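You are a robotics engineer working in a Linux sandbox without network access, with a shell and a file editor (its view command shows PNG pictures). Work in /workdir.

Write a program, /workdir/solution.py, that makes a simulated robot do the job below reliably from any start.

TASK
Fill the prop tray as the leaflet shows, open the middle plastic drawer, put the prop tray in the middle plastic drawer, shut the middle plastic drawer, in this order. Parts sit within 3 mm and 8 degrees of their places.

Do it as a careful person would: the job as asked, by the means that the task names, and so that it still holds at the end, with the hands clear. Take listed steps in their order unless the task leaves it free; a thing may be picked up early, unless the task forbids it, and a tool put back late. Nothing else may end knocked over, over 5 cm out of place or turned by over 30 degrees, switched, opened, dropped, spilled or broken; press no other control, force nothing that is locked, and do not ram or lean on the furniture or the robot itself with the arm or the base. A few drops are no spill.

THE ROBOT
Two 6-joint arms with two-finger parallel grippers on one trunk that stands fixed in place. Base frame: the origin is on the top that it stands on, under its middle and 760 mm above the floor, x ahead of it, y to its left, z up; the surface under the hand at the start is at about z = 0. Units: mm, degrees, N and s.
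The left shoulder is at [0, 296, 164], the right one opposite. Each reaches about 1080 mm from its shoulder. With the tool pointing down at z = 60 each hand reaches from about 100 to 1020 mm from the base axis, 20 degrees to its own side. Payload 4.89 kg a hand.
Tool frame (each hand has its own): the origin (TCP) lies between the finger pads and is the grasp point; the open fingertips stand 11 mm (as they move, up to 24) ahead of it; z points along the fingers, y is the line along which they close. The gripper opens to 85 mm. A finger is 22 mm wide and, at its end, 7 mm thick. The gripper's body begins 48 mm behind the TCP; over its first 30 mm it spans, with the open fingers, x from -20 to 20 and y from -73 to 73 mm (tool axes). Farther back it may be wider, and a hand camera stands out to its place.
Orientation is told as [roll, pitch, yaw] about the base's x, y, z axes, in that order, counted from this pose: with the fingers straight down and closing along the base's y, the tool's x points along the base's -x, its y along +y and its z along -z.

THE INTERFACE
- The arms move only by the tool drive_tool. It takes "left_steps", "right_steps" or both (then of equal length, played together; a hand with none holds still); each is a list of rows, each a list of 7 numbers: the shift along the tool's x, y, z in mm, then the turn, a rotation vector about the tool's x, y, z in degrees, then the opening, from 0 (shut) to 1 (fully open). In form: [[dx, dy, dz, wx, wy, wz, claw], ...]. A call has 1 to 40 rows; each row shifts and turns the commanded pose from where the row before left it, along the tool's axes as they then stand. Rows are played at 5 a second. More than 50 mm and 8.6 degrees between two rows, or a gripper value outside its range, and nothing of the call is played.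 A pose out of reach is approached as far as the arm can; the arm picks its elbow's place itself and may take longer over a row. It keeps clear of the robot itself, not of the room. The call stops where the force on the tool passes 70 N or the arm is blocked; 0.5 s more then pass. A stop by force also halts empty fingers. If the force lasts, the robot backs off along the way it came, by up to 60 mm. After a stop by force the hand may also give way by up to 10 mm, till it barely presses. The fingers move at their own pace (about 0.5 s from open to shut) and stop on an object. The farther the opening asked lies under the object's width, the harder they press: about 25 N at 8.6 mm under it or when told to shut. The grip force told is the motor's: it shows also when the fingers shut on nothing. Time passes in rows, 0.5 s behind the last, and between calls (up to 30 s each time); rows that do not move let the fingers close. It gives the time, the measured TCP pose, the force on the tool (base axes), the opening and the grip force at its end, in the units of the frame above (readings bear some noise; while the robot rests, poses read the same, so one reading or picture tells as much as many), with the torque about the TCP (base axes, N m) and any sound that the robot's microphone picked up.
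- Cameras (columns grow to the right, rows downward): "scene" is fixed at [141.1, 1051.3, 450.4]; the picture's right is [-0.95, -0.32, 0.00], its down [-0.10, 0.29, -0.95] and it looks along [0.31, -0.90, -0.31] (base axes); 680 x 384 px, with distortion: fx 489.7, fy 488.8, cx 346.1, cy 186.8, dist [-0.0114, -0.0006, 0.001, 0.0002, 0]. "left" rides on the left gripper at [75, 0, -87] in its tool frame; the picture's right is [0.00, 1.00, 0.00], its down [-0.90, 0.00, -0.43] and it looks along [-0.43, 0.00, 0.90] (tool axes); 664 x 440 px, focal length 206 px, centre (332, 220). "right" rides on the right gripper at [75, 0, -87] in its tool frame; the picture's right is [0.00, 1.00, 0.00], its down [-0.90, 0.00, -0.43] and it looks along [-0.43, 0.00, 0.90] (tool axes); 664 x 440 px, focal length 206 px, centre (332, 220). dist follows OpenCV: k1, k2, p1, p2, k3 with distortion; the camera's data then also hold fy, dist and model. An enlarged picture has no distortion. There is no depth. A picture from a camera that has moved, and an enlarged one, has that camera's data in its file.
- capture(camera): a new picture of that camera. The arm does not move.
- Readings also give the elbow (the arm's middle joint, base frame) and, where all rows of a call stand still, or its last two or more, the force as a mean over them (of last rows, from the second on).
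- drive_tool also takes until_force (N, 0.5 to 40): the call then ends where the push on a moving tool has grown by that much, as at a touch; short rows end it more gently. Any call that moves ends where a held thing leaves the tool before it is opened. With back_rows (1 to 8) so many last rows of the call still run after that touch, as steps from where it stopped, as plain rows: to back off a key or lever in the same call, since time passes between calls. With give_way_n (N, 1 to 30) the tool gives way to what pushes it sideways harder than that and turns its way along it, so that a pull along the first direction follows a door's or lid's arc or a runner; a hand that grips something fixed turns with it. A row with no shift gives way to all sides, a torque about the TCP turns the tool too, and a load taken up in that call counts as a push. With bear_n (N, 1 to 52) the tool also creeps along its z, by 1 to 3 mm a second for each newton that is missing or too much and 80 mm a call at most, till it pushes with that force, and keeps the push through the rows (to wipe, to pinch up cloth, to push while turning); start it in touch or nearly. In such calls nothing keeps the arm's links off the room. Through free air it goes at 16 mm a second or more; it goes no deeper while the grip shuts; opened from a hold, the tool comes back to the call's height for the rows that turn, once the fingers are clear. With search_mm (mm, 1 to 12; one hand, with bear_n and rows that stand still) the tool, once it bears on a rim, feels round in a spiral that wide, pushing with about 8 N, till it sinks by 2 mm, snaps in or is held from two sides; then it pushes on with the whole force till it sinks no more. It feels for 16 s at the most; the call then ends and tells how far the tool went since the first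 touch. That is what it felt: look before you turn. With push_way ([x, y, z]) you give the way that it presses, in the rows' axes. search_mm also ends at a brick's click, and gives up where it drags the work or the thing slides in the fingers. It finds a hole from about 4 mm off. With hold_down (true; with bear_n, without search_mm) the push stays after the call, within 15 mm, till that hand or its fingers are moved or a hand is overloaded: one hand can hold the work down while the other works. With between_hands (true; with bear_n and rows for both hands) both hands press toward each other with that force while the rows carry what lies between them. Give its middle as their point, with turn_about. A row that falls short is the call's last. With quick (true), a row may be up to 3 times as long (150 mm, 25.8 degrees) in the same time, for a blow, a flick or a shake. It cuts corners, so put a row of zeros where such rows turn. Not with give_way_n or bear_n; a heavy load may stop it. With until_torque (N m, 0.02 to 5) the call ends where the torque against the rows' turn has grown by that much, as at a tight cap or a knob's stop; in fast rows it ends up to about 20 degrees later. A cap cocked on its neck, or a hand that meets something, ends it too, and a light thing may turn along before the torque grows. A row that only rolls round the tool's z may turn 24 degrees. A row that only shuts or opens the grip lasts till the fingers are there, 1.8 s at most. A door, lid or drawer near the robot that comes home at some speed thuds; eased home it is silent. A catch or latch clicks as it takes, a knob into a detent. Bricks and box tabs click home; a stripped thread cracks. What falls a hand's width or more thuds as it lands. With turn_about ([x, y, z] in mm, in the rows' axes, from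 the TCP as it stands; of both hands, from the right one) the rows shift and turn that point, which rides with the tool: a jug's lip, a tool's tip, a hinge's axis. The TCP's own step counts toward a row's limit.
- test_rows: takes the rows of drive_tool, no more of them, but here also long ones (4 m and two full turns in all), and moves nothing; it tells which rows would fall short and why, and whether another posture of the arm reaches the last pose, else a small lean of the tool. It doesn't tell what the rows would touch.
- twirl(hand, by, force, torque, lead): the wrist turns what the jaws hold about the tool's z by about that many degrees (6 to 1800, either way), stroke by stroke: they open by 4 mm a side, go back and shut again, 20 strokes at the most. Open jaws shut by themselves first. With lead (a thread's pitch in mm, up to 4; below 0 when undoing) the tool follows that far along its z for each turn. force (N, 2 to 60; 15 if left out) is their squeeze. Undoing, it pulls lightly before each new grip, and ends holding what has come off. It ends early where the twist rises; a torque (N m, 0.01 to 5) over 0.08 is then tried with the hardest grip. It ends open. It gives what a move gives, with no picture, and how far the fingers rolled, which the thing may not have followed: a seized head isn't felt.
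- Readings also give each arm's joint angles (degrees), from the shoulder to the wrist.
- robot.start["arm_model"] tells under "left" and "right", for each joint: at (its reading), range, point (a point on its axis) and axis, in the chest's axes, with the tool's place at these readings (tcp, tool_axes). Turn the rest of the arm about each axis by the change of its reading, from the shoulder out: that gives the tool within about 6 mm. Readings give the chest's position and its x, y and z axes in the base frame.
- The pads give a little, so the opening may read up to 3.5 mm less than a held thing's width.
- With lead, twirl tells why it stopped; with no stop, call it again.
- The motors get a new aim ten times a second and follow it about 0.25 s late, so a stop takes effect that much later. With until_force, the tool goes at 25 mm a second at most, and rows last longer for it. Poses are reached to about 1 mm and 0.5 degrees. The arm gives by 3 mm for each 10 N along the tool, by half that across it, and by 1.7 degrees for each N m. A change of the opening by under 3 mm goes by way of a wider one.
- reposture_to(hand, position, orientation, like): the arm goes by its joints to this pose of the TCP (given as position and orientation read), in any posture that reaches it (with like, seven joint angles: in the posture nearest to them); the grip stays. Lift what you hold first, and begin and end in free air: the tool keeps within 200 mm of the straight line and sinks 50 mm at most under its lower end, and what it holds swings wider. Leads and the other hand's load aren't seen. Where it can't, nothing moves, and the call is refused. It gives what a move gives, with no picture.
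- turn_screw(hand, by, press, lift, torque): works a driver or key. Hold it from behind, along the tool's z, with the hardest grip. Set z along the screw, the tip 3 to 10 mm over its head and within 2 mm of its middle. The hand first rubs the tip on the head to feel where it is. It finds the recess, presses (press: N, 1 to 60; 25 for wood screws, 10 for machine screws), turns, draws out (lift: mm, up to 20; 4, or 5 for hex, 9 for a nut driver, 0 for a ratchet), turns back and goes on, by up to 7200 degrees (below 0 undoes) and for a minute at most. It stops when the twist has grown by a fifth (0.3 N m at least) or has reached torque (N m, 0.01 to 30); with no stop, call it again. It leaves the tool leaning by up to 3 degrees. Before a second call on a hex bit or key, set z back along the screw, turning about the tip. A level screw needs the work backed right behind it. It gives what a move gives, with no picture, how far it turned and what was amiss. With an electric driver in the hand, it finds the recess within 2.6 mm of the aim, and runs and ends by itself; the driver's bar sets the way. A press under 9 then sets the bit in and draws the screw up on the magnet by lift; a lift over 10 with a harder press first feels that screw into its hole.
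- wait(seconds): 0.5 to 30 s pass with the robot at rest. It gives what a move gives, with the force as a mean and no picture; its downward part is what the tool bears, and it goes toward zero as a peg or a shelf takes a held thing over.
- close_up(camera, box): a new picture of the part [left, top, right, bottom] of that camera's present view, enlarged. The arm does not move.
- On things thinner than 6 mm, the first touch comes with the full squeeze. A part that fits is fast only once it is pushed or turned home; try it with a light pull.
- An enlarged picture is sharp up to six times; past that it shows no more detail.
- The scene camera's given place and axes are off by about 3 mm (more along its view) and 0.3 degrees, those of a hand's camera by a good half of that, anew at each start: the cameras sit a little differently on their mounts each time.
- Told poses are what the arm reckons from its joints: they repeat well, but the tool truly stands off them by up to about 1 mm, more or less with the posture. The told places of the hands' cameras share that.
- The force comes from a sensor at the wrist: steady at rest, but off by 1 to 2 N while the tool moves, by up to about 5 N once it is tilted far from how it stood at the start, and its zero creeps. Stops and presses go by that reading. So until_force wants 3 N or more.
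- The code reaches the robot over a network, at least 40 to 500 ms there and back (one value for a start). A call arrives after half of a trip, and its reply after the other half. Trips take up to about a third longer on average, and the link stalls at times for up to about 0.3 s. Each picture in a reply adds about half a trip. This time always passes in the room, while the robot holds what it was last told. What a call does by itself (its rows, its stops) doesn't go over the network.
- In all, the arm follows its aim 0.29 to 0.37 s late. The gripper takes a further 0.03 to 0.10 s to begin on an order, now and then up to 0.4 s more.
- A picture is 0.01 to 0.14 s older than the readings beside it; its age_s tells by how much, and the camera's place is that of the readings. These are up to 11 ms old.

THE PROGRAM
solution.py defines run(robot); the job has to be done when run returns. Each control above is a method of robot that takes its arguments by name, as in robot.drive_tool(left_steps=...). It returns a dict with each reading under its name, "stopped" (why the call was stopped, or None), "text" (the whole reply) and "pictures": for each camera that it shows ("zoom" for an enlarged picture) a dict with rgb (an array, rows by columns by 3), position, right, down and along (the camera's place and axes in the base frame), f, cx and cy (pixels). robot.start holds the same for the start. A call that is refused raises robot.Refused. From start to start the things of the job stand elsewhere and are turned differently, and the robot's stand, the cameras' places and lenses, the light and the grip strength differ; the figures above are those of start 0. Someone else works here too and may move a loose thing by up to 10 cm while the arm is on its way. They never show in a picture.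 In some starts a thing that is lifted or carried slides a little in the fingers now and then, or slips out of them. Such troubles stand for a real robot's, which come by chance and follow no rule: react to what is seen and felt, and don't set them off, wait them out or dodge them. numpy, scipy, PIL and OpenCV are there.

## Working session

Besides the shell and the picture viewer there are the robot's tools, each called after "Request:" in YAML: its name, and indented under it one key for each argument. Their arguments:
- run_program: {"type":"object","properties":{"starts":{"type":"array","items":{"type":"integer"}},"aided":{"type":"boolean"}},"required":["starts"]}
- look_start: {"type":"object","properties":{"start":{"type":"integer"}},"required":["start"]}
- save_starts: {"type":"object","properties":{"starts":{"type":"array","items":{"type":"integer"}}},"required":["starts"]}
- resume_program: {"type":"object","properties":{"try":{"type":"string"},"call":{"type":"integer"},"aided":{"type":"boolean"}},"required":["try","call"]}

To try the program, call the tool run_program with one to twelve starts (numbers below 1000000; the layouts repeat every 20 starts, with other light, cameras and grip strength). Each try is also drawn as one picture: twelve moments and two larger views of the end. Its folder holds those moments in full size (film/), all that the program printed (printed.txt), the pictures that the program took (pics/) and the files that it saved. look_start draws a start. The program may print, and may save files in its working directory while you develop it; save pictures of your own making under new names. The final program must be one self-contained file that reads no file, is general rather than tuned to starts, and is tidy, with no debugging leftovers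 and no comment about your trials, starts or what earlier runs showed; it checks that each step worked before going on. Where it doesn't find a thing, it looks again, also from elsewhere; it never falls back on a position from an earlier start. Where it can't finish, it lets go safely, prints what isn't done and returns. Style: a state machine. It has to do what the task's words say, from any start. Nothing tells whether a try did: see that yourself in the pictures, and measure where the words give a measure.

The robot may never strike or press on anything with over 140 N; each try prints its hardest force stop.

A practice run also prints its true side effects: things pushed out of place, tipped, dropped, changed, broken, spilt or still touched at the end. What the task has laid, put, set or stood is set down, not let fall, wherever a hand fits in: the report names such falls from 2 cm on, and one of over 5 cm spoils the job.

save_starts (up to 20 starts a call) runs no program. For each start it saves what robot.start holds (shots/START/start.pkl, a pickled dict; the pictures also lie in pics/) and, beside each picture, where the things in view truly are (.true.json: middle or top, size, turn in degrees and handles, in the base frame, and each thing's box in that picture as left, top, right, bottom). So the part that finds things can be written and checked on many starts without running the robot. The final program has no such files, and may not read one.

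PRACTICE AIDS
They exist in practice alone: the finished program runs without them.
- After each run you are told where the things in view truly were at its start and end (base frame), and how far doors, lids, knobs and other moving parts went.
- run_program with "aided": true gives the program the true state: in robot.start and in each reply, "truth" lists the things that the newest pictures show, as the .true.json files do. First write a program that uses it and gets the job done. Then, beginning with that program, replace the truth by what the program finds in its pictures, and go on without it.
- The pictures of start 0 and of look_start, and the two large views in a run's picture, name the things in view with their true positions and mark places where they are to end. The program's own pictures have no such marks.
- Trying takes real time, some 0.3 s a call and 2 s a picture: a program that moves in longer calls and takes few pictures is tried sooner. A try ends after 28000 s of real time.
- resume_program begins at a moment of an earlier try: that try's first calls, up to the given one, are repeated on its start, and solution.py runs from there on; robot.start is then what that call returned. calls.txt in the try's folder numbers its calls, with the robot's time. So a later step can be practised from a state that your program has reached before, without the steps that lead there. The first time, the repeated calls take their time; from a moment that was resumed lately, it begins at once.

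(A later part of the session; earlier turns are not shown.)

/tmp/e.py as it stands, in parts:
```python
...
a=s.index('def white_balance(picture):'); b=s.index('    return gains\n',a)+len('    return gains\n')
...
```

```bash
cd /workdir && sed -n 900,1100p src/50_job.py; sed -n 75,220p src/25_find.py
```

```text
        """Slide a flat part to where the fingers can get round it."""
        (kind, thing), scene = self.stray, self.scene
        self.lost[self.place], self.stray = thing[:3, 3], None
        fittings, (x, y, _) = scene.fittings(), np.array(kind.size) / 2
        edge = balls(frame((-x, x), (-y, y), 0, 13), 0)
        tries = self.visits[State.SLIDE_CLEAR]  # each try presses elsewhere, and every fourth makes room instead
        presses = itertools.product((0, 0.6, -0.6), np.roll((0, 0.4, -0.4, 0.8, -0.8), 1 - tries), (0, 180, 90, 270))
        tools = [tips_on(kind, flat(along * x, across * y, spin) @ DOWN) for across, along, spin in presses]
        distances = (5, 10, 20, 35, 55, 80, 110) if tries % 4 else ()
        for far, bearing in itertools.product(distances, yaw_of(thing) + np.arange(0, 360, 30)):
            way = [thing, *straight(thing, shift(*apply(turn(z=bearing), (far, 0, 0))) @ thing, 5)]
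            if (leeway(fittings, edge, way) < min(leeway(fittings, edge, way[:1]), 1) - 1
                    or scene.crowding(apply(way[-1], edge[:, :3]), bounds(kind, thing, 4)) > 2
                    or not any(cost < 190 for cost, _ in self.grasps(kind, way[-1]))):
                continue
            for tool, hand in itertools.product(tools, (self.hand, OTHER[self.hand])):
                poses = [pose @ tool for pose in way]
                if (leeway(fittings, hand_balls(0), poses) > 1.5 and self.free_room(hand, 0).allows(poses)
                        and self.can_bring(hand, poses[0] @ shift(z=-60), 0)):
                    print("   slide", far, round(bearing), np.round(tool[:2, 3]))
                    self.hand = hand
                    self.drag(poses[0], poses[-1])
                    return State.INSPECT
        return self.make_room(kind, thing)

    def make_room(self, kind, thing):
        """Choose what has to give way to a part that can neither be gripped nor slid."""
        scene = self.scene
        if lies_over(scene.tray, thing[:3, 3], 106, 88):
            place = scene.in_the_way(kind, thing) or scene.in_the_way(kind, thing, DIVIDERS, 45)
            if place is not None:
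                toy = scene.in_the_way(place.kind, scene.tray @ place.pose) if place.kind in DIVIDERS else None
                self.place = toy or place
                return State.UNLOAD
        elif lies_over(scene.tray, thing[:3, 3], 135, 117):
            return State.MOVE_TRAY
        raise Trouble(f"the {kind.name} cannot be got at")

    def unload(self):
        """Take a part out of the tray again that leaves the fingers no room."""
        kind, thing = self.place.kind, self.scene.tray @ self.place.pose @ self.scene.filled[self.place]
        print("   unload", kind.name)
        if kind in DIVIDERS:
            del self.scene.filled[self.place]
            self.stray = kind, thing
            return State.PICK
        pose = self.lift_in_cell(thing @ self.handier(thing, tool_on(kind, 0)))
        del self.scene.filled[self.place]
        self.grasp = Grasp(self.hand, kind, thing, inverse(thing) @ pose, kind.width, kind.width + 6)
        self.rig.grip(self.hand, 0)
        self.expect_free(self.rig.move(self.hand, backed_off(pose, 110), 8))
        self.expect_held()
        return State.SET_ASIDE

    def move_tray(self):
        """Slide the tray a little way off what leaves the hand no room, or off a part that is wedged against it."""
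        rig, scene = self.rig, self.scene
        if self.stray:
            self.lost[self.place], self.stray = self.stray[1][:3, 3], None
        edge, tab = apply(scene.tray, frame((-106, 106), (-88, 88), 5, 20)), apply(scene.tray, TAB_BODY)
        ways = [shift(*apply(turn(z=bearing), (far, 0, 0))) for far in (12, 30) for bearing in range(0, 360, 20)]
        ways = [way for way in ways if scene.crowding(apply(way, edge), tab) < 3]
        if not ways:
            raise Trouble("the tray has no room to give way")
        if self.elbow_room(scene.tray) < CRAMPED:
            way = max(ways, key=lambda way: min(self.elbow_room(way @ scene.tray), 3 * CRAMPED))
        else:
            way = max(ways, key=lambda way: length((way @ scene.tray)[:2, 3] - self.lost[self.place][:2]))
        if self.grip_tray(self.hand, self.handier(scene.tray, tool_on_tab(90))):
            rig.glide(self.hand, [way @ rig.aim[self.hand]], 3, until_force=8)
            scene.tray = way @ scene.tray
            self.let_go(12)
        return State.INSPECT

    def meetings(self):
        """Poses in which one hand shows a toppled divider to the other, with the grasp in which that one takes it."""
        grasp, kind, taker = self.grasp, self.place.kind, OTHER[self.hand]
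        for x, y, yaw, flip, spin in itertools.product((400, 330, 470), (0, -80, 80), (0, 25, -25), (0, 180), (0, 180)):
            shown = flat(x, y, yaw + 90 - 90 * SIDE[self.hand], 150) @ turn(x=-45)
            pose, thing = shown @ turn(z=flip) @ grasp.tool, shown @ turn(x=90)
            held_at = (inverse(thing) @ pose)[0, 3]
            yield pose, Grasp(taker, kind, thing, tool_on(kind, spin, held_at - np.copysign(48, held_at)), 3, 24)

    def hand_over(self):
        """Pass a divider that is held by its edges to the other hand, which takes it by its faces."""
        rig, giver, load = self.rig, self.hand, self.grasp.load
        for pose, grasp in self.meetings():
            end, room = grasp.thing @ grasp.tool, self.room(grasp.hand, grasp.gap, other_at=pose)
            if (self.free_room(grasp.hand, grasp.gap).allows([end])
                    and self.room(giver, load=load).allows([pose, pose @ shift(z=-90)])
                    and self.room(giver, load=load).route(rig.aim[giver], pose)
                    and room.route(rig.aim[grasp.hand], end @ shift(z=-80))):
                break
        else:
            raise Trouble("the hands cannot meet")
        self.travel(giver, pose, load)
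        rig.grip(grasp.hand, grasp.gap)
        self.travel(grasp.hand, end @ shift(z=-80))
        stopped = rig.move(grasp.hand, end, 5, until_force=5)
        if not stopped:
            rig.grip(grasp.hand, 0)
        if rig.holds(grasp.hand) and rig.gap(grasp.hand) < 6:
            self.hand, self.grasp = grasp.hand, grasp
        idle = OTHER[self.hand]
        rig.grip(idle, 32)
        self.expect_free(rig.move(idle, rig.aim[idle] @ shift(z=-90), 10))
        self.park(idle)
        if self.hand == giver:
            raise Trouble("the other hand did not get the divider")
        return State.SET_ASIDE

    def set_aside(self):
        """Lay a part that is held awkwardly on a free spot, from where it can be taken properly."""
        grasp, kind = self.grasp, self.grasp.kind
        room = self.free_room(self.hand, grasp.width + 10, load=grasp.load)
        plain = [(self.free_room(hand, kind.width + 6), tool_on(kind, spin)) for hand in HANDS for spin in (0, 180)]
        proper = [hold for hold in plain if self.placings(*hold)] or plain
        spots = self.scene.free_spots(max(kind.size[0] / 2 + 15, 60), self.rig.pose(self.hand)[:3, 3],
                                      [*self.lost.values(), *(pose[:3, 3] for pose in self.missed)])
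        for spot, extra in itertools.product(spots, (0, 45, -45, 90, -90)):
            thing = flat(*spot[:2], yaw_of(grasp.thing) + extra, kind.size[2] / 2)
            pose = thing @ RIGHTING.get(kind, np.eye(4)) @ grasp.tool
            if (room.allows([pose, shift(z=75) @ pose], 25)
                    and any(other.allows([thing @ tool, shift(z=110) @ thing @ tool], 25) for other, tool in proper)
                    and room.route(self.rig.aim[self.hand], shift(z=75) @ pose)):
                self.travel(self.hand, shift(z=75) @ pose, grasp.load)
                self.missed.append(pose)
                self.come_down(pose, (30,))
                self.missed.pop()
                self.set_down(shift(z=-4) @ pose if kind in STRIPS else pose, 12)
                if kind is self.place.kind and self.is_due():
                    self.stray = kind, thing
                    return State.PICK
                self.lost[self.place] = spot
                return State.INSPECT
        raise Trouble(f"no free spot for the {kind.name}")

    def withdraw(self):
        """Put down what may still be held, and take the hands away."""
        if self.rig.holds(self.hand):
            self.rig.move(self.hand, at_height(self.rig.aim[self.hand], 20), 4, until_force=4)
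            self.let_go(8)
        for hand in (self.hand, OTHER[self.hand]):
            self.park(hand)
        return State.END


def run(robot):
    Job(robot).run()
    return best_fit(views, RACK_BODY, "wood", starts, 0.4, reach=12)


def spine_contrast(views, tray):
    """How plainly the tray's off-centre spine shows where this pose has it."""
    strip = apply(tray, box(np.arange(13, 34), (-75, -65, -55, -45, 45, 55, 65, 75), (22,))).reshape(21, 8, 3)
    total = 0.0
    for view in views:
        pixels = view.project(strip)
        if view.sample(view.open, pixels).min() > 0.99:
            total += np.median(view.sample(view.shades["blueness"], pixels), axis=1).std()
    return total


def fit_tray(views, start, hidden=(), slack=ON_TABLE):
    """Fit the tray's rim; the foot of its wall is lost in shadow."""
    return fit_outline(views, TRAY_BODY, "coolness", start, slack, 12, hidden, above=TRAY_RIM - 1)


def find_tray(views, known=None):
    """The tray on the table.  Its outline is the same after a half turn: the spine or the known pose decides."""
    starts = scan(views, "thing", frame((-98, 98), (-80, 80), 15, 7), frame((-122, 122), (-104, 104), 15),
                  range(0, 180, 6))[:3]
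    tray = best_fit(views, TRAY_BODY, "slate", starts, 0.5 if known is None else 0.28, reach=15)  # toys hide its rim
    if tray is None:
        return None
    both = (tray, tray @ turn(z=180))
    if known is None:
        whole = [view for view in views if view.sample(view.open, view.project(apply(tray, TRAY_BODY[0]))).min() > 0.99]
        return max(both, key=lambda pose: spine_contrast(whole or views, pose))
    return max(both, key=lambda pose: pose[:3, 0] @ known[:3, 0])


def top_face(kind):
    return (kind.points[kind.points[:, 2] > 0],)


def fit_part(views, kind, start, slack=ON_TABLE, reach=8.0, hidden=()):
    """Fit a divider's bright top face, or a toy's outline; its shadowed foot counts only if little else shows."""
    if kind in STRIPS:
        return fit_outline(views, top_face(kind), "blueness", start, slack, reach, hidden, 0.6)
    if kind is POD:
        fits = [fit_outline(views, kind.hulls, paint, start, (*slack[:5], 0), reach, hidden, 1.2)
                for paint in ("lid", "blueness")]
        return max(fits, key=lambda fit: fit.support)
    fit = fit_outline(views, kind.hulls, kind.paint, start, slack, reach, hidden, 1.2, 4 - kind.size[2] / 2)
    return fit if fit.seen > 0.1 else fit_outline(views, kind.hulls, kind.paint, start, slack, reach, hidden, 2)


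def is_cocked(view, kind, level, hidden):
    """Whether a toy's outline is better explained with one end raised than by a level fit."""
    fit = max((fit_part([view], kind, level.pose @ turn(y=pitch), (30, 30, 0, 0, 30, 30), hidden=hidden)
               for pitch in (0, -20, 20)), key=lambda fit: fit.support)
    return abs(fit.pose[2, 0]) > 0.16 and fit.support > level.support + 0.02


def overlap(view, kind, pose, patch, hidden):
    """How well a pose explains a patch of paint, from 0 to 1; the blurred edge does not count."""
    cover = view.cover(kind.hulls, pose) & view.open & ~hidden
    core, halo = ndimage.binary_erosion(cover, iterations=2), ndimage.binary_dilation(cover)
    return (core & patch).sum() / max(core.sum(), 1) * (halo & patch).sum() / patch.sum()


def find_toys(views, kind, screens):
    """The poses of the toys of a kind that lie on the table; `screens` are hulls that hide or mimic them."""
    found, height = [], kind.size[2] / 2
    for view in views:
        hidden = view.cover(screens, grow=1)
        paint = ndimage.binary_fill_holes(ndimage.binary_closing(view.paint(kind.paint))) & view.open & ~hidden
        _, labels, stats, _ = cv2.connectedComponentsWithStats(paint.astype(np.uint8))
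        for label in np.flatnonzero(stats[1:, cv2.CC_STAT_AREA] >= 20) + 1:
            patch = labels == label
            spots = view.lift(np.argwhere(patch)[:, ::-1], height + kind.points[:, 2].mean())[:, :2]
            middle, area = spots.mean(axis=0), cv2.contourArea(cv2.convexHull(spots.astype(np.float32)))
            if not 0.25 < area / (kind.size[0] * kind.size[1]) < 2.5 or length(middle) > 1100:
                continue
            axis = np.linalg.eigh(np.cov(spots.T))[1][:, 1]
            for extra in {360: (0, 180), 180: (0, 60, 120), 1: (0,)}[kind.period]:
                start = flat(*middle, np.degrees(np.arctan2(axis[1], axis[0])) + extra, height)
                fit = fit_part([view], kind, start, reach=14, hidden=screens)
                merit = fit.support * overlap(view, kind, fit.pose, patch, hidden)
                if merit > 0.5:
                    steepness = (view.pose[2, 3] - height) / apart(view.pose, fit.pose)
                    found.append((merit * steepness * min(fit.seen, 0.5), fit.pose))
    poses = []
    for _, pose in sorted(found, key=lambda item: -item[0]):
        if all(apart(pose, other) > 35 for other in poses):
            poses.append(pose)
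    return poses


def fit_divider(views, kind, start, slack=(3, 3, 0, 0, 0, 2), reach=4.0, hidden=()):
    """Fit a divider that stands on edge, beginning at the brightest line near the start."""
    lines = apply(start, box(np.linspace(-0.4, 0.4, 15) * kind.size[0], np.arange(-24, 25) * reach / 12, (10,)))
    profile = sum(np.median(view.sample(view.shades["blueness"], view.project(lines.reshape(15, -1, 3))), axis=0)
                  for view in views)
    ridge = -ndimage.gaussian_filter1d(profile, 15 / reach, order=2)[12:-12]
    return fit_part(views, kind, start @ shift(y=(ridge.argmax() - 12) * reach / 12), slack, reach, hidden)


def find_dividers(view, rack):
    """The kinds and poses of the dividers that stand in the rack."""
    found = []
    for y in (-45, 0, 45):
        for kind in (LONG, SHORT):
            fit = fit_divider([view], kind, rack @ shift(0, y, 22), reach=6)
            if fit.support > 0.8 and fit.seen > 0.7:
                found.append((kind, fit.pose))
                break
    return found


def is_tray_wall(tray, pose):
    """Whether what looks like a standing divider is one of the tray's own walls."""
    top = apply(inverse(tray) @ pose, box((-20, 20), (0,), (10,)))
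    return any(between(top, wall.min(axis=0), wall.max(axis=0) + 5 * UP).all() for wall in TRAY_WALLS)


def find_stray(views, kind, spot, tray, screens, others):
    """The form and pose of a part near a spot, or None.  It may lie on, behind or beside the hulls of `others`."""
    grid, found = mesh(*(np.arange(at - 170, at + 170, 1.5) for at in spot[:2])), []
    roll = 15 if kind in (*DIVIDERS, BAR) else 0  # that of a round part does not show
    for view in views:
        shown = ndimage.binary_dilation(view.paint(kind.paint), iterations=8)
        view.open &= ~view.cover(screens, grow=1) & (shown | ~view.cover(others, grow=1))
    for form, floor in itertools.product({kind, TOPPLED.get(kind, kind)}, (0, TRAY_FLOOR, RACK_TOP, TRAY_RIM, 32)):
        face = top_face(form)[0] if form in STRIPS else form.points
        middle, (x, y, _) = floor + form.size[2] / 2, np.array(form.size) / 2
        z = middle + face[:, 2].mean()
        inside = box(np.linspace(3 - x, x - 3, 12), {-y // 2 + 1, 0, y // 2}, (z,))
        outside = frame((-x - 4, x + 4), (-y - 4, y + 4), z, 6)
        poses = scan(views, form.paint, inside, outside, range(0, min(form.period, 180), 2), grid, 0.1)
        starts = poses[:2]
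        for pose in poses:
            if all(abs(wrap(askew(pose, start), 180)) > 25 for start in starts):
                starts.append(pose)
        for pose, extra in itertools.product(starts, range(0, form.period, 180)):
            level = fit_part(views, form, pose @ flat(0, 0, extra, middle), reach=min(2 * y, 10))
            free = fit_part(views, form, level.pose, (30, 30, 10, roll, 10, 30), min(2 * y, 8))
            found += [(fit.support * min(1, fit.seen + 0.5) + bonus, form, fit.pose)
                      for fit, bonus in ((level, 0.06), (free, 0))
                      if not (form in DIVIDERS and is_tray_wall(tray, fit.pose))]
    merit, form, pose = max(found, key=lambda item: item[0], default=(0, None, None))
    print("   stray", [(round(m, 2), f.size[2], *np.round(p[:3, 3], 1)) for m, f, p in sorted(found, key=lambda item: -item[0])[:1]])
    return (form, shift(z=max(0, form.size[2] / 2 - pose[2, 3])) @ pose) if merit > 0.6 else None
```

```bash
cd /workdir && awk '$2>315 && $2<440' runs/073_start6007/calls.txt | tr '\n' ';' ; ls runs/073_start6007/pics/*.png | xargs -n1 basename | tr '\n' ' '
```

```text
181 316.1 s drive_tool;182 317.2 s drive_tool;183 319.0 s drive_tool;184 322.1 s drive_tool;185 322.2 s close_up;186 324.1 s drive_tool;187 324.2 s close_up;188 326.3 s drive_tool;189 327.8 s drive_tool;190 330.1 s drive_tool;191 331.3 s drive_tool;192 332.4 s drive_tool;193 334.7 s drive_tool;194 336.2 s drive_tool;195 337.9 s drive_tool;196 338.1 s close_up;197 344.8 s drive_tool;198 344.9 s close_up;199 346.6 s drive_tool;200 349.3 s drive_tool;201 351.2 s drive_tool;202 352.3 s drive_tool;203 353.8 s drive_tool;204 355.8 s drive_tool;205 357.1 s drive_tool;206 359.7 s drive_tool;207 361.2 s drive_tool;208 364.2 s drive_tool;209 364.3 s close_up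;210 367.6 s drive_tool;211 367.7 s close_up;212 370.0 s drive_tool;213 370.1 s close_up;214 372.4 s drive_tool;215 372.5 s close_up;216 386.0 s drive_tool;217 388.5 s drive_tool;218 388.7 s capture;219 391.3 s drive_tool;220 391.5 s capture;221 394.5 s drive_tool;222 396.6 s drive_tool;223 396.8 s capture;224 399.4 s drive_tool;225 399.6 s capture;226 405.0 s drive_tool;227 405.1 s close_up;228 412.6 s drive_tool;229 412.7 s close_up;230 414.4 s drive_tool;231 417.2 s drive_tool;232 419.0 s drive_tool;233 420.4 s drive_tool;234 421.9 s drive_tool;235 426.6 s drive_tool;236 426.8 s close_up;237 429.4 s drive_tool;238 429.6 s close_up;239 432.1 s drive_tool;240 433.6 s drive_tool;241 436.1 s drive_tool;242 437.0 s drive_tool;243 438.1 s drive_tool;244 439.6 s drive_tool;000_left.png 000_right.png 000_scene.png 005_zoom.png 006_left.png 009_left.png 013_zoom.png 014_right.png 016_right.png 019_right.png 022_zoom.png 025_zoom.png 034_zoom.png 036_zoom.png 053_zoom.png 056_zoom.png 065_zoom.png 067_zoom.png 083_zoom.png 086_zoom.png 094_zoom.png 097_zoom.png 112_zoom.png 114_zoom.png 123_zoom.png 125_zoom.png 135_zoom.png 138_zoom.png 146_zoom.png 148_zoom.png 158_zoom.png 162_zoom.png 170_zoom.png 172_zoom.png 182_zoom.png 196_zoom.png 210_zoom.png 213_zoom.png 220_zoom.png 222_zoom.png 232_zoom.png 235_zoom.png 247_zoom.png 249_zoom.png 251_zoom.png 253_zoom.png 257_left.png 259_left.png 262_right.png 264_right.png 266_zoom.png 269_zoom.png 276_zoom.png 278_zoom.png 289_zoom.png 292_zoom.png 308_zoom.png 315_zoom.png 317_zoom.png 327_zoom.png 330_right.png 343_right.png 346_zoom.png 360_right.png 369_zoom.png 381_right.png 382_zoom.png 
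```

```bash
cd /workdir && cat > dev/mo.py <<'EOF'
# mo.py RUN name... -> v/a.png (2 columns)
import sys
from PIL import Image
ims=[Image.open(f'/workdir/runs/{sys.argv[1]}/pics/{n}.png').convert('RGB') for n in sys.argv[2:]]
W=Image.new('RGB',(1328,440*((len(ims)+1)//2)))
for k,i in enumerate(ims):
    i.thumbnail((664,440)); W.paste(i,((k%2)*664,(k//2)*440))
W.save('/workdir/v/a.png')
EOF
python3 dev/mo.py 073_start6007 235_zoom 249_zoom 251_zoom 253_zoom
```

```text
(no output)
```

View /workdir/v/a.png

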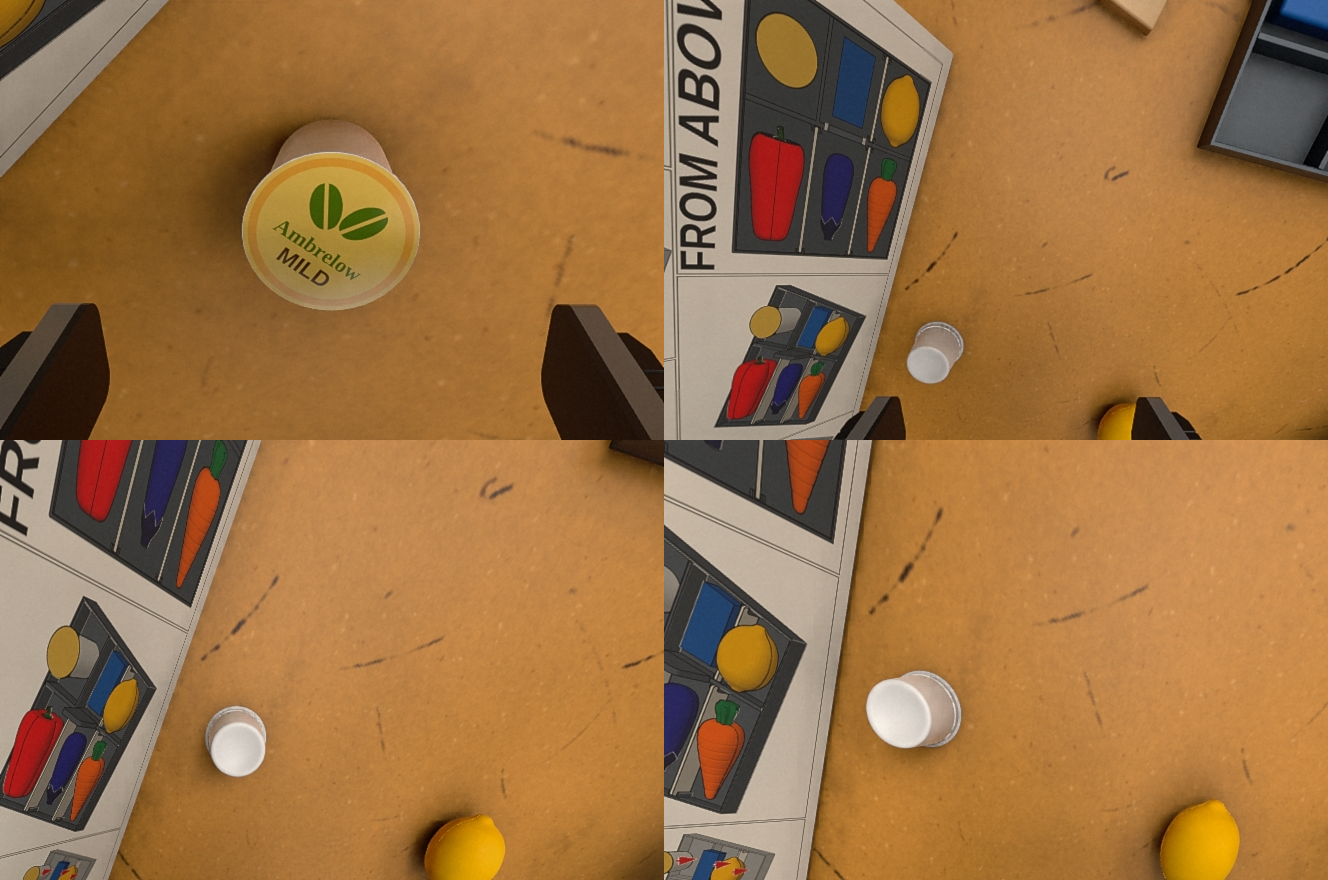

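```bash
cd /workdir && cat build.sh; cat dev/wrap.py; ls -t dev/e*.py | head -8; for f in $(ls -t dev/e[0-9]*.py | head -3); do echo "== $f"; cat $f; done
```

```text
#!/bin/sh
# ./build.sh dev [experiment.py] | ./build.sh final
cd /workdir
if [ "$1" = final ]; then cat src/*.py | grep -v '^ *print("   ' > solution.py; else cat src/*.py dev/wrap.py $2 > solution.py; fi
python3 -c "exec(open('solution.py').read())" && wc -l solution.py


# ================= development wrapper
import sys as _sys, pickle as _pickle, traceback as _tb, time as _time
class _Spy:
    def __init__(s, robot):
        s._r = robot; s.start = robot.start; s.Refused = robot.Refused; s.n = 0; s.pics = {}; s.last = robot.start; s.truth = {}
    def __getattr__(s, name):
        f = getattr(s._r, name)
        def call(**kw):
            r = f(**kw); s.n += 1
            who = '/'.join(x.name for x in _tb.extract_stack()[:-1] if x.name not in ('_run_module_as_main','_run_code','rest','look','run','_run','<module>','follow','move','call'))[-60:]
            if 'left_position' in r: s.last = r
            if name == 'drive_tool':
                for h in HANDS:
                    if h + '_steps' in kw:
                        print(f"#{s.n} {r['time_s']} {who} {h[0]} n{len(kw[h+'_steps'])}", {k: v for k, v in kw.items() if 'steps' not in k} or '', r[h+'_position'], r[h+'_orientation'], 'F', r[h+'_contact_force'], 'T', r[h+'_wrist_torque'], 'gap', r[h+'_finger_gap'], r[h+'_grasp_force'], r['stopped'] or '', *[f'{k}:{v}' for k, v in r.items() if 'sound' in k or 'heard' in k], file=_log)
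            for k, p in r.get('pictures', {}).items():
                s.pics[s.n] = dict(p, who=who, hand=kw.get('camera'), gap=s.last.get(kw.get('camera', '') + '_finger_gap'), truth=r.get('truth'), mount=getattr(s.job.rig.mount.get(kw.get('camera')),'pose',None), gains=s.job.rig.gains.get(kw.get('camera')), tray=s.job.scene.tray, cabinet=s.job.scene.cabinet, leaflet=s.job.scene.leaflet, rack=s.job.scene.rack, stock={k.name:list(v) for k,v in s.job.scene.stock.items()}, spares=list(s.job.scene.spares), filled=[LEAFLET.index(q) for q in s.job.scene.filled], place=s.job.place and LEAFLET.index(s.job.place), tool=s.job.grasp and s.job.grasp.tool)
                new = [t for t in r.get('truth') or [] if str(t) not in s.truth and 'inside' not in t['name']]
                for t in new: s.truth[str(t)] = 1
                print(f"#{s.n} pic {who}", *[(t['name'], t['centre'], t.get('yaw', t.get('now')), t.get('tilt')) for t in new], file=_log)
            return r
        return call
class _Tee:
    def write(s, t):
        _log.write(t)
        s.buf = getattr(s, 'buf', '') + t
        if s.buf.endswith('\n'):
            if not s.buf.startswith('  '): _out.write(s.buf[:200].rstrip() + '\n')
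            s.buf = ''
    def flush(s): pass
def run(robot):
    global _log, _out
    _log = open('log.txt', 'w'); _out = _sys.stdout; _sys.stdout = _Tee()
    np.set_printoptions(precision=2, suppress=True, linewidth=200)
    if not all(h in robot.start.get('pictures', {}) for h in HANDS): robot.start['pictures'] = {h: robot.capture(camera=h)['pictures'][h] for h in HANDS}
    spy = _Spy(robot); spy.job = Job(spy); t0 = _time.process_time()
    try:
        globals().get('experiment', Job.run)(spy.job)
    except Exception:
        _tb.print_exc(file=_log); _out.write("CRASH " + repr(_sys.exc_info()[1])[:150])
    print('  cpu', _time.process_time() - t0)
    _sys.stdout = _out; _log.close(); _pickle.dump(spy.pics, open('views.pkl', 'wb'))
dev/e25.py
dev/e24.py
dev/e23.py
dev/e22.py
dev/e21.py
dev/e20.py
dev/e19.py
dev/e18.py
== dev/e25.py
def experiment(job):
    """resumed after part number N has slipped"""
    job.hand = min(HANDS, key=lambda h: job.rig.pose(h)[2, 3]); job.rig.opening[job.hand] = job.rig.gap(job.hand)
    job.place = LEAFLET[N]; job.scene.filled = {p: np.eye(4) for p in LEAFLET[:N]}
    job.lost[job.place] = job.rig.pose(job.hand)[:3, 3]; job.failed = State.SURVEY
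    job.scene.tray, job.scene.cabinet, job.scene.leaflet = (np.array(p) for p in KNOWN)
    job.run(State.RECOVER)
== dev/e24.py
def experiment(job):
    """own fault injection: the tray falls once, tilted, during the lift"""
    rig, glide, todo = job.rig, job.rig.glide, [1]
    rng = np.random.default_rng(int(abs(rig.robot.start["pictures"]["left"]["rgb"].astype(int).sum())))
    def spoiled(hand, poses, *a, **options):
        if _tb.extract_stack()[-2].name == 'carry_tray' and todo:
            todo.pop(); h, tilt, way = rng.uniform(45, 80), rng.uniform(4, 10), rng.uniform(0, 2 * np.pi)
            glide(hand, [shift(z=20) @ rig.aim[hand], shift(z=h) @ rig.aim[hand] @ turn(tilt * np.cos(way), tilt * np.sin(way))], 5)
            rig.grip(hand, 10); rig.grip(hand, 0)
            return 'TEST DROP tray %.0f mm %.0f deg' % (h, tilt)
        return glide(hand, poses, *a, **options)
    rig.glide = spoiled
    job.run()
== dev/e23.py
def experiment(job):
    """resumed after the tray has slipped"""
    job.hand = min(HANDS, key=lambda h: job.rig.pose(h)[2, 3]); job.rig.opening[job.hand] = job.rig.gap(job.hand)
    job.place = LEAFLET[-1]; job.scene.filled = {p: np.eye(4) for p in LEAFLET}; job.scene.drawer_out = 205.0
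    job.scene.tray, job.scene.cabinet, job.scene.leaflet = (np.array(p) for p in KNOWN)
    job.run(State.RECOVER)
```

```bash
cd /workdir && sed -n '/^def hand_balls/,$p' src/30_arm.py; cat src/45_scene.py; sed -n 1,40p src/40_rig.py
```

```text
def hand_balls(gap):
    """The gripper with its camera, in the tool's frame."""
    half, tip, knuckle = gap / 2, tip_reach(gap), -68 - gap / 4
    finger = [(7, half + 3.5, tip - 4, 4), (4, half + 6.5, tip - 13, 7), (4, half + 6.5, tip - 27, 7),
              (8, half + 8, tip - 47, 12), (6, half + 22, tip - 50, 10),
              (5, half / 2 + 41, (tip - 50 + knuckle) / 2, 11), (3, 54 + gap / 12, knuckle, 13)]
    body = [(0, -18, -78, 27), (0, 18, -78, 27), (0, 0, -118, 41), (0, 0, -150, 41), (0, 0, -182, 42),
            (0, 0, -214, 42), (82, 0, -101, 24), (52, 0, -116, 14), (-42, 0, -96, 20), (-42, 0, -116, 20)]
    return np.array([(a * x, b * y, z, r) for x, y, z, r in finger for a in (-1, 1) for b in (-1, 1)] + body)


class Arm:
    """One arm, worked out as a right arm (the left one is its mirror image)."""

    def __init__(self, model, chest):
        points = np.array(model["point"]) + chest
        across = np.array(model["axis"][1])
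        self.base = points[0]
        self.mirror = np.array([1.0, -np.sign(self.base[1]), 1.0])
        sideways = (points - self.base) @ across
        planar = points - np.outer(sideways, across)
        self.shoulder_side, self.elbow_side, self.wrist_side = np.abs(sideways[[1, 3, 5]])
        self.upper, self.fore = length(planar[3] - planar[1]), length(planar[4] - planar[3])
        to_tcp = np.array(model["tcp"]) + chest - points[5]
        self.wrist, self.tool = abs(to_tcp @ model["axis"][5]), abs(to_tcp @ model["axis"][6])
        self.limits = np.delete(np.array(model["range"], float), 2, axis=0) + (2, -2)
        self.limits[2], self.limits[4] = (10, 159), (20, 145)  # short of stretching out and of folding up
        self.flipped = False  # whether the wrist stands over a level tool, instead of hanging under it

    def posture(self, pose):
        """The arm as balls with its tool at this pose, and the least travel left in a joint; None if out of reach."""
        x, z = pose[:3, 0] * self.mirror, pose[:3, 2] * self.mirror
        hub = (pose[:3, 3] - self.base) * self.mirror - self.tool * z
        radius = np.hypot(hub[0], hub[1])
        if radius < self.wrist_side + 30:
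            return None
        pan = np.arctan2(hub[1], hub[0]) - np.arcsin(self.wrist_side / radius)
        out, side = np.array([np.cos(pan), np.sin(pan), 0.0]), np.array([-np.sin(pan), np.cos(pan), 0.0])
        link = unit(cross(side, z) if self.flipped else cross(z, side))
        wrist = hub - self.wrist * link
        r, h = wrist @ out, wrist[2]
        cosine = (r * r + h * h - self.upper ** 2 - self.fore ** 2) / (2 * self.upper * self.fore)
        if abs(cosine) > 1:
            return None
        bend = np.arccos(cosine)
        lean = np.arctan2(r, h) - np.arctan2(self.fore * np.sin(bend), self.upper + self.fore * cosine)
        joints = np.degrees([pan, lean, bend, lean + bend + np.arctan2(link[2], link @ out),
                             np.arccos(z @ side), np.arctan2(cross(link, -x) @ z, link @ -x)])
        travel = min((joints - self.limits[:, 0]).min(), (self.limits[:, 1] - joints).min())
        elbow = self.upper * (np.sin(lean) * out + np.cos(lean) * UP)
        knee = r * out + h * UP + self.elbow_side * side
        chain = np.vstack([
            balls([hub, hub - 22 * z, (hub + wrist) / 2, wrist - 20 * link, (wrist + knee) / 2, knee - 20 * side], 50),
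            balls(np.linspace(knee, elbow + self.elbow_side * side, 8), (46, 46, 46, 46, 46, 46, 52, 70)),
            balls(np.linspace(elbow, 0 * UP, 6) + self.shoulder_side * side, (78, 58, 58, 58, 58, 78)),
            balls([0 * UP, -100 * UP], 78)])
        return balls(chain[:, :3] * self.mirror + self.base, chain[:, 3]), travel


def spacing(first, second):
    """The least room between two sets of balls."""
    return (np.linalg.norm(first[:, None, :3] - second[:, :3], axis=2) - first[:, 3:] - second[:, 3]).min()


class Solid:
    """A convex obstacle."""
    FACETS = np.array([unit(v) for v in itertools.product(range(-2, 3), repeat=3) if 2 in np.abs(v)])

    def __init__(self, points, pose=np.eye(4)):
        self.normals = np.vstack([self.FACETS, ConvexHull(points).equations[:, :3]]) @ pose[:3, :3].T
        self.offsets = (apply(pose, points) @ self.normals.T).max(axis=0)

    def distances(self, points):
        return (points @ self.normals.T - self.offsets).max(axis=1)

    def spacing(self, spheres):
        return (self.distances(spheres[:, :3]) - spheres[:, 3]).min()


def leeway(solids, spheres, poses):
    """The least room between any of the solids and these balls at any of the poses."""
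    spheres = np.vstack([moved(pose, spheres) for pose in poses])
    return min(solid.spacing(spheres) for solid in solids)


CAMERA_POSTS = {"post": box((50, 225), (-780, -600), (0, 530)),  # they stand by the robot's trunk
                "mast": box((-200, 15), (-25, 25), (0, 900)),
                "foot": np.vstack([box((-200, 68), (-28, 28), (0, 86)), box((-35, 35), (-50, 50), (0, 48))])}
CLUTTER_TOP = 68.0  # nothing loose on the table is higher
NO_LOAD = np.zeros((0, 4))


def lean_and_twist(pose):
    """A tool's pose as a turn about the upright, followed by a lean (a rotation vector)."""
    axis = cross(-UP, pose[:3, 2])
    lean = unit(axis) * np.degrees(np.arctan2(length(axis), -pose[2, 2]))
    return lean, yaw_of(turn(*-lean) @ pose @ DOWN)


def shares(rows, ease=0):
    """How much of a way is done after each row; easing in and out takes so many rows more."""
    count = int(max(np.ceil(rows), 1)) + ease
    paces = np.minimum(np.minimum(np.arange(count) + 1, count - np.arange(count)), ease + 1)
    return np.cumsum(paces) / paces.sum()


def blend(start, goal, share):
    return shift(*(goal - start)[:3, 3] * share) @ start @ turn(*rotation_of(inverse(start) @ goal) * share)


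def straight(start, goal, step=30.0, angle=7.0):
    """Poses from start (left out) to goal."""
    return [blend(start, goal, share) for share in shares(max(apart(start, goal) / step, askew(start, goal) / angle))]


def swing(start, goal, centre, long_way):
    """Poses that lead round a centre from start (left out) to goal, easing in and out."""
    ends = []
    for pose in (start, goal):
        x, y, _ = pose[:3, 3] - centre
        lean, twist = lean_and_twist(pose)
        ends.append(np.array([np.hypot(x, y), np.arctan2(y, x), pose[2, 3], twist, *lean]))
    change = ends[1] - ends[0]
    change[3] = wrap(change[3]) - long_way * np.copysign(360, wrap(change[3]))
    far = length(change[:3] * (1, max(ends[0][0], ends[1][0]), 1))
    poses = []
    for share in shares(max(far / 40, (abs(change[3]) + length(change[4:])) / 8), 1):
        radius, bearing, z, twist, *lean = ends[0] + share * change
        poses.append(shift(centre[0] + radius * np.cos(bearing), centre[1] + radius * np.sin(bearing), z)
                     @ turn(*lean) @ turn(z=twist) @ DOWN)
    return poses


class Room:
    """Tells where one hand may be, with its fingers as they stand and what it holds, and finds it a way."""

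    def __init__(self, arm, other_arm, solids, gap=FULL_GAP, load=NO_LOAD):
        self.arm, self.other_arm, self.solids = arm, other_arm, list(solids)
        self.hand = np.vstack([hand_balls(gap), load])

    def lowest(self, pose):
        return (self.hand[:, :3] @ pose[2, :3] - self.hand[:, 3]).min() + pose[2, 3]

    def raised(self, pose, floor):
        return shift(z=max(0.0, floor - self.lowest(pose))) @ pose

    def clearance(self, pose):
        """The least room round hand and arm; the arm is asked for more, since it is known less well."""
        posture = self.arm.posture(pose)
        if posture is None:
            return -np.inf
        (arm, travel), hand = posture, moved(pose, self.hand)
        body = np.vstack([hand, arm + (0, 0, 0, 5)])
        return min(3 * travel, spacing(body, self.other_arm) - 20, spacing(hand, arm[6:]), spacing(arm[:6], arm[14:]),
                   (arm[:6, 2] - arm[:6, 3]).min() - CLUTTER_TOP, *(solid.spacing(body) for solid in self.solids))

    def allows(self, poses, margin=8.0, floor=-np.inf):
        return all(self.lowest(pose) >= floor and self.clearance(pose) >= margin for pose in poses)

    def route(self, start, goal, floor=CLUTTER_TOP):
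        """Poses that lead up, over and down from start to goal, as low as there is room; None if there are none."""
        if self.clearance(goal) < 0:
            return None
        tightest = min(self.clearance(start), self.clearance(goal), 24.0)
        margin = max(min(tightest / 2, tightest - 2), -15.0)
        twists = [lean_and_twist(pose)[1] for pose in (start, goal)]
        detours = [[]] + [[flat(x, np.copysign(y, self.arm.base[1]), twist) @ DOWN for twist in twists]
                          for x, y in ((360, 170), (420, 0))]
        for stops, extra in itertools.product(detours, (6, 60, 140, 240, 330)):
            corners = [self.raised(pose, floor + extra) for pose in (start, *stops, goal)]
            path, descent = straight(start, corners[0]), straight(corners[-1], goal)
            if not self.allows(path + descent, margin):
                continue
            for a, b in zip(corners, corners[1:]):
                legs = (swing(a, b, self.arm.base, long_way) for long_way in (False, True))
                leg = next((leg for leg in legs if self.allows(leg, margin, floor)), None)
                if leg is None:
                    break
                path += leg
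            else:
                return path + descent
        return None


# ---------------------------------------------------------------- what is known of the table

@dataclass(frozen=True, eq=False)
class Place:
    """Where the leaflet has a part, in the tray's frame."""
    kind: Kind
    x: float
    y: float
    offset: float = 0.0  # a part that can roll only one way is aimed so far the other way

    @property
    def pose(self):
        return shift(self.x, self.y, TRAY_FLOOR + self.kind.size[2] / 2)


LEAFLET = (Place(LONG, -41, 28.8), Place(LONG, -41, -28.8),
           Place(SHORT, 64, -28.8),
           Place(EGGPLANT, -41, 0), Place(PEPPER, -41, 57.6), Place(CARROT, -41, -57.6),
           Place(BAR, 64, 0), Place(POD, 64, 57.6), Place(LEMON, 64, -57.6, 0.9))


class Scene:
    """Where the things have been seen, and the room that they leave."""

    def __init__(self):
        self.views = []   # of the whole table
        self.cabinet = self.leaflet = self.rack = self.tray = None
        self.drawer_out = 0.0
        self.stock = {}   # kind: poses of the loose parts
        self.spares = []  # poses of the doubles that are left alone
        self.filled = {}  # place: how the part lies in it

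    def furniture(self):
        """The tall obstacles, by name."""
        solids = {name: Solid(points) for name, points in CAMERA_POSTS.items()}
        if self.leaflet is not None:
            solids["leaflet"] = Solid(LEAFLET_STAND, self.leaflet)
        if self.cabinet is not None:
            drawer = self.cabinet @ shift(-self.drawer_out)
            solids.update(cabinet=Solid(CABINET_SHELL, self.cabinet), handle=Solid(HANDLE, drawer),
                          low_handle=Solid(LOW_HANDLE, self.cabinet), top_handle=Solid(TOP_HANDLE, self.cabinet))
            if self.drawer_out > 5:
                solids["drawer"] = Solid(np.vstack([DRAWER_RIM, DRAWER_RIM - 66 * UP]), drawer)
        return solids

    def pulled_out(self, drawer):
        """How far a drawer in this pose is open."""
        return max(0.0, -(inverse(self.cabinet) @ drawer)[0, 3])

    def move_rack(self, pose):
        for kind in DIVIDERS:
            self.stock[kind] = [pose @ inverse(self.rack) @ divider for divider in self.stock.get(kind, [])]
        self.rack = pose

    def unfilled(self):
        return [place for place in LEAFLET if place not in self.filled]

    def settled_parts(self):
        """The kinds and hulls of the parts in the tray and in the rack."""
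        parts = [(place.kind, self.tray @ place.pose @ miss) for place, miss in self.filled.items()]
        parts += [(kind, pose) for kind in DIVIDERS for pose in self.stock.get(kind, [])]
        return [(kind, apply(pose, kind.body)) for kind, pose in parts]

    def fittings(self):
        """The low obstacles whose shape is known: the tray and the rack, with what is in them."""
        return [Solid(*RACK_BODY, self.rack @ shift(z=-2)), *(Solid(hull) for _, hull in self.settled_parts()),
                *(Solid(wall, self.tray) for wall in (*TRAY_WALLS, TAB_BODY))]

    def in_the_way(self, kind, pose, kinds=BULKY, reach=25.0):
        """The place of a part of these kinds that leaves the fingers no room at a part in this pose, or None."""
        middle = apply(pose, box(np.linspace(-0.3, 0.3, 5) * kind.size[0], (0,), (0,)))
        room = {place: Solid(place.kind.body, self.tray @ place.pose).distances(middle).min()
                for place in self.filled if place.kind in kinds}
        return min((place for place in room if room[place] < reach + kind.width / 2), key=room.get, default=None)

    def screens(self):
        """Hulls of what hides or mimics the parts: the cabinet, the leaflet and the blocks under the cabinet."""
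        blocks = [apply(self.cabinet, box((-8, 60), (side * 78, side * 160), (0, 30))) for side in (-1, 1)]
        return [apply(self.cabinet, CABINET_SHELL), apply(self.leaflet, LEAFLET_STAND), *blocks]

    def under_cabinet(self, points):
        x, y, _ = apply(inverse(self.cabinet), points).T
        return bool(np.any((x > 22) & (np.abs(y) < 90)))

    def crowding(self, points, taken):
        """How many of these points may meet unknown things; `taken` is the hull of the part that is wanted."""
        free = points[:, 2] > CLUTTER_TOP
        free |= lies_over(self.rack, points, 84, 78) | lies_over(self.tray, points, 124, 106)
        known = [(taken, -np.inf), (apply(self.rack, box((-72, 72), (-66, 66), (0, 33))), 35),
                 (apply(self.tray, box((-109, 109), (-91, 91), (0, 40))), 57)]
        for view in self.views:
            pixels = view.project(points)
            free |= view.sample(view.paint("table") & view.open, pixels) > 0.5
            for hull, top in known:
                polygon = cv2.convexHull(view.project(hull).astype(np.float32))
                free |= (points[:, 2] > top) & [cv2.pointPolygonTest(polygon, tuple(at), False) > 0 for at in pixels]
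        return int(np.sum(~free))

    def free_spots(self, radius, near, taken):
        """Points with bare table all round them, the nearest first, and none by the points that are `taken`."""
        votes = np.zeros(GRID.shape[:2])
        for view in self.views:
            steepness = view.pose[2, 3] / np.linalg.norm(GRID - view.pose[:3, 3], axis=2)
            votes += steepness ** 6 * view.sample(view.open * (view.paint("table") - 0.7), view.project(GRID + 5 * UP))
        votes[lies_over(self.tray, GRID, 110, 92)] = 0
        for point in taken:
            votes[lies_over(shift(*point), GRID, 50, 50)] = 0
        space = ndimage.distance_transform_edt(votes > 0.01) * CELL
        return sorted(GRID[::3, ::3][space[::3, ::3] > radius], key=lambda spot: length(spot - near))


# ---------------------------------------------------------------- driving the robot

class Rig:
    """The robot, with its latest readings."""

    def __init__(self, robot):
        self.robot, self.reading = robot, robot.start
        self.arms = {hand: Arm(robot.start["arm_model"][hand], robot.start["chest position"]) for hand in HANDS}
        self.mount = dict.fromkeys(HANDS, Fit(MOUNT, 0.4, 0.0))
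        self.gains = {hand: white_balance(robot.start["pictures"][hand]) for hand in HANDS}
        self.aim = {hand: self.pose(hand) for hand in HANDS}  # the commanded pose, as far as it can be reckoned
        self.doubt = dict.fromkeys(HANDS, 1.0)                # the variance of its position
        self.opening = dict.fromkeys(HANDS, FULL_GAP)

    def pose(self, hand):
        pose = shift(*self.reading[hand + "_position"])
        pose[:3, :3] = Rotation.from_euler("xyz", self.reading[hand + "_orientation"], degrees=True).as_matrix()
        return pose @ DOWN

    def gap(self, hand):
        return float(np.clip(self.reading[hand + "_finger_gap"], 0, FULL_GAP))

    def holds(self, hand):
        return self.gap(hand) > self.opening[hand] + 1.5

    def follow(self, hand, poses, **options):
        """Play a path.  Returns why it was stopped, or None."""
        rows, at = [], self.aim[hand]
        for pose in poses:  # the robot rounds each row, so the next one makes up for that
            step = inverse(at) @ pose
            way, twist = np.round(step[:3, 3], 1), np.round(rotation_of(step), 2)
            rows.append([*way.tolist(), *twist.tolist(), self.opening[hand] / FULL_GAP])
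            at = at @ shift(*way) @ turn(*twist)
        for first in range(0, len(rows), 40):
            self.reading = self.robot.drive_tool(**{hand + "_steps": rows[first:first + 40]}, **options)
            if self.reading["stopped"]:
                break
        self._reckon(hand, self.pose(hand) if "bear_n" in options else poses[-1])
        return self.reading["stopped"]
```

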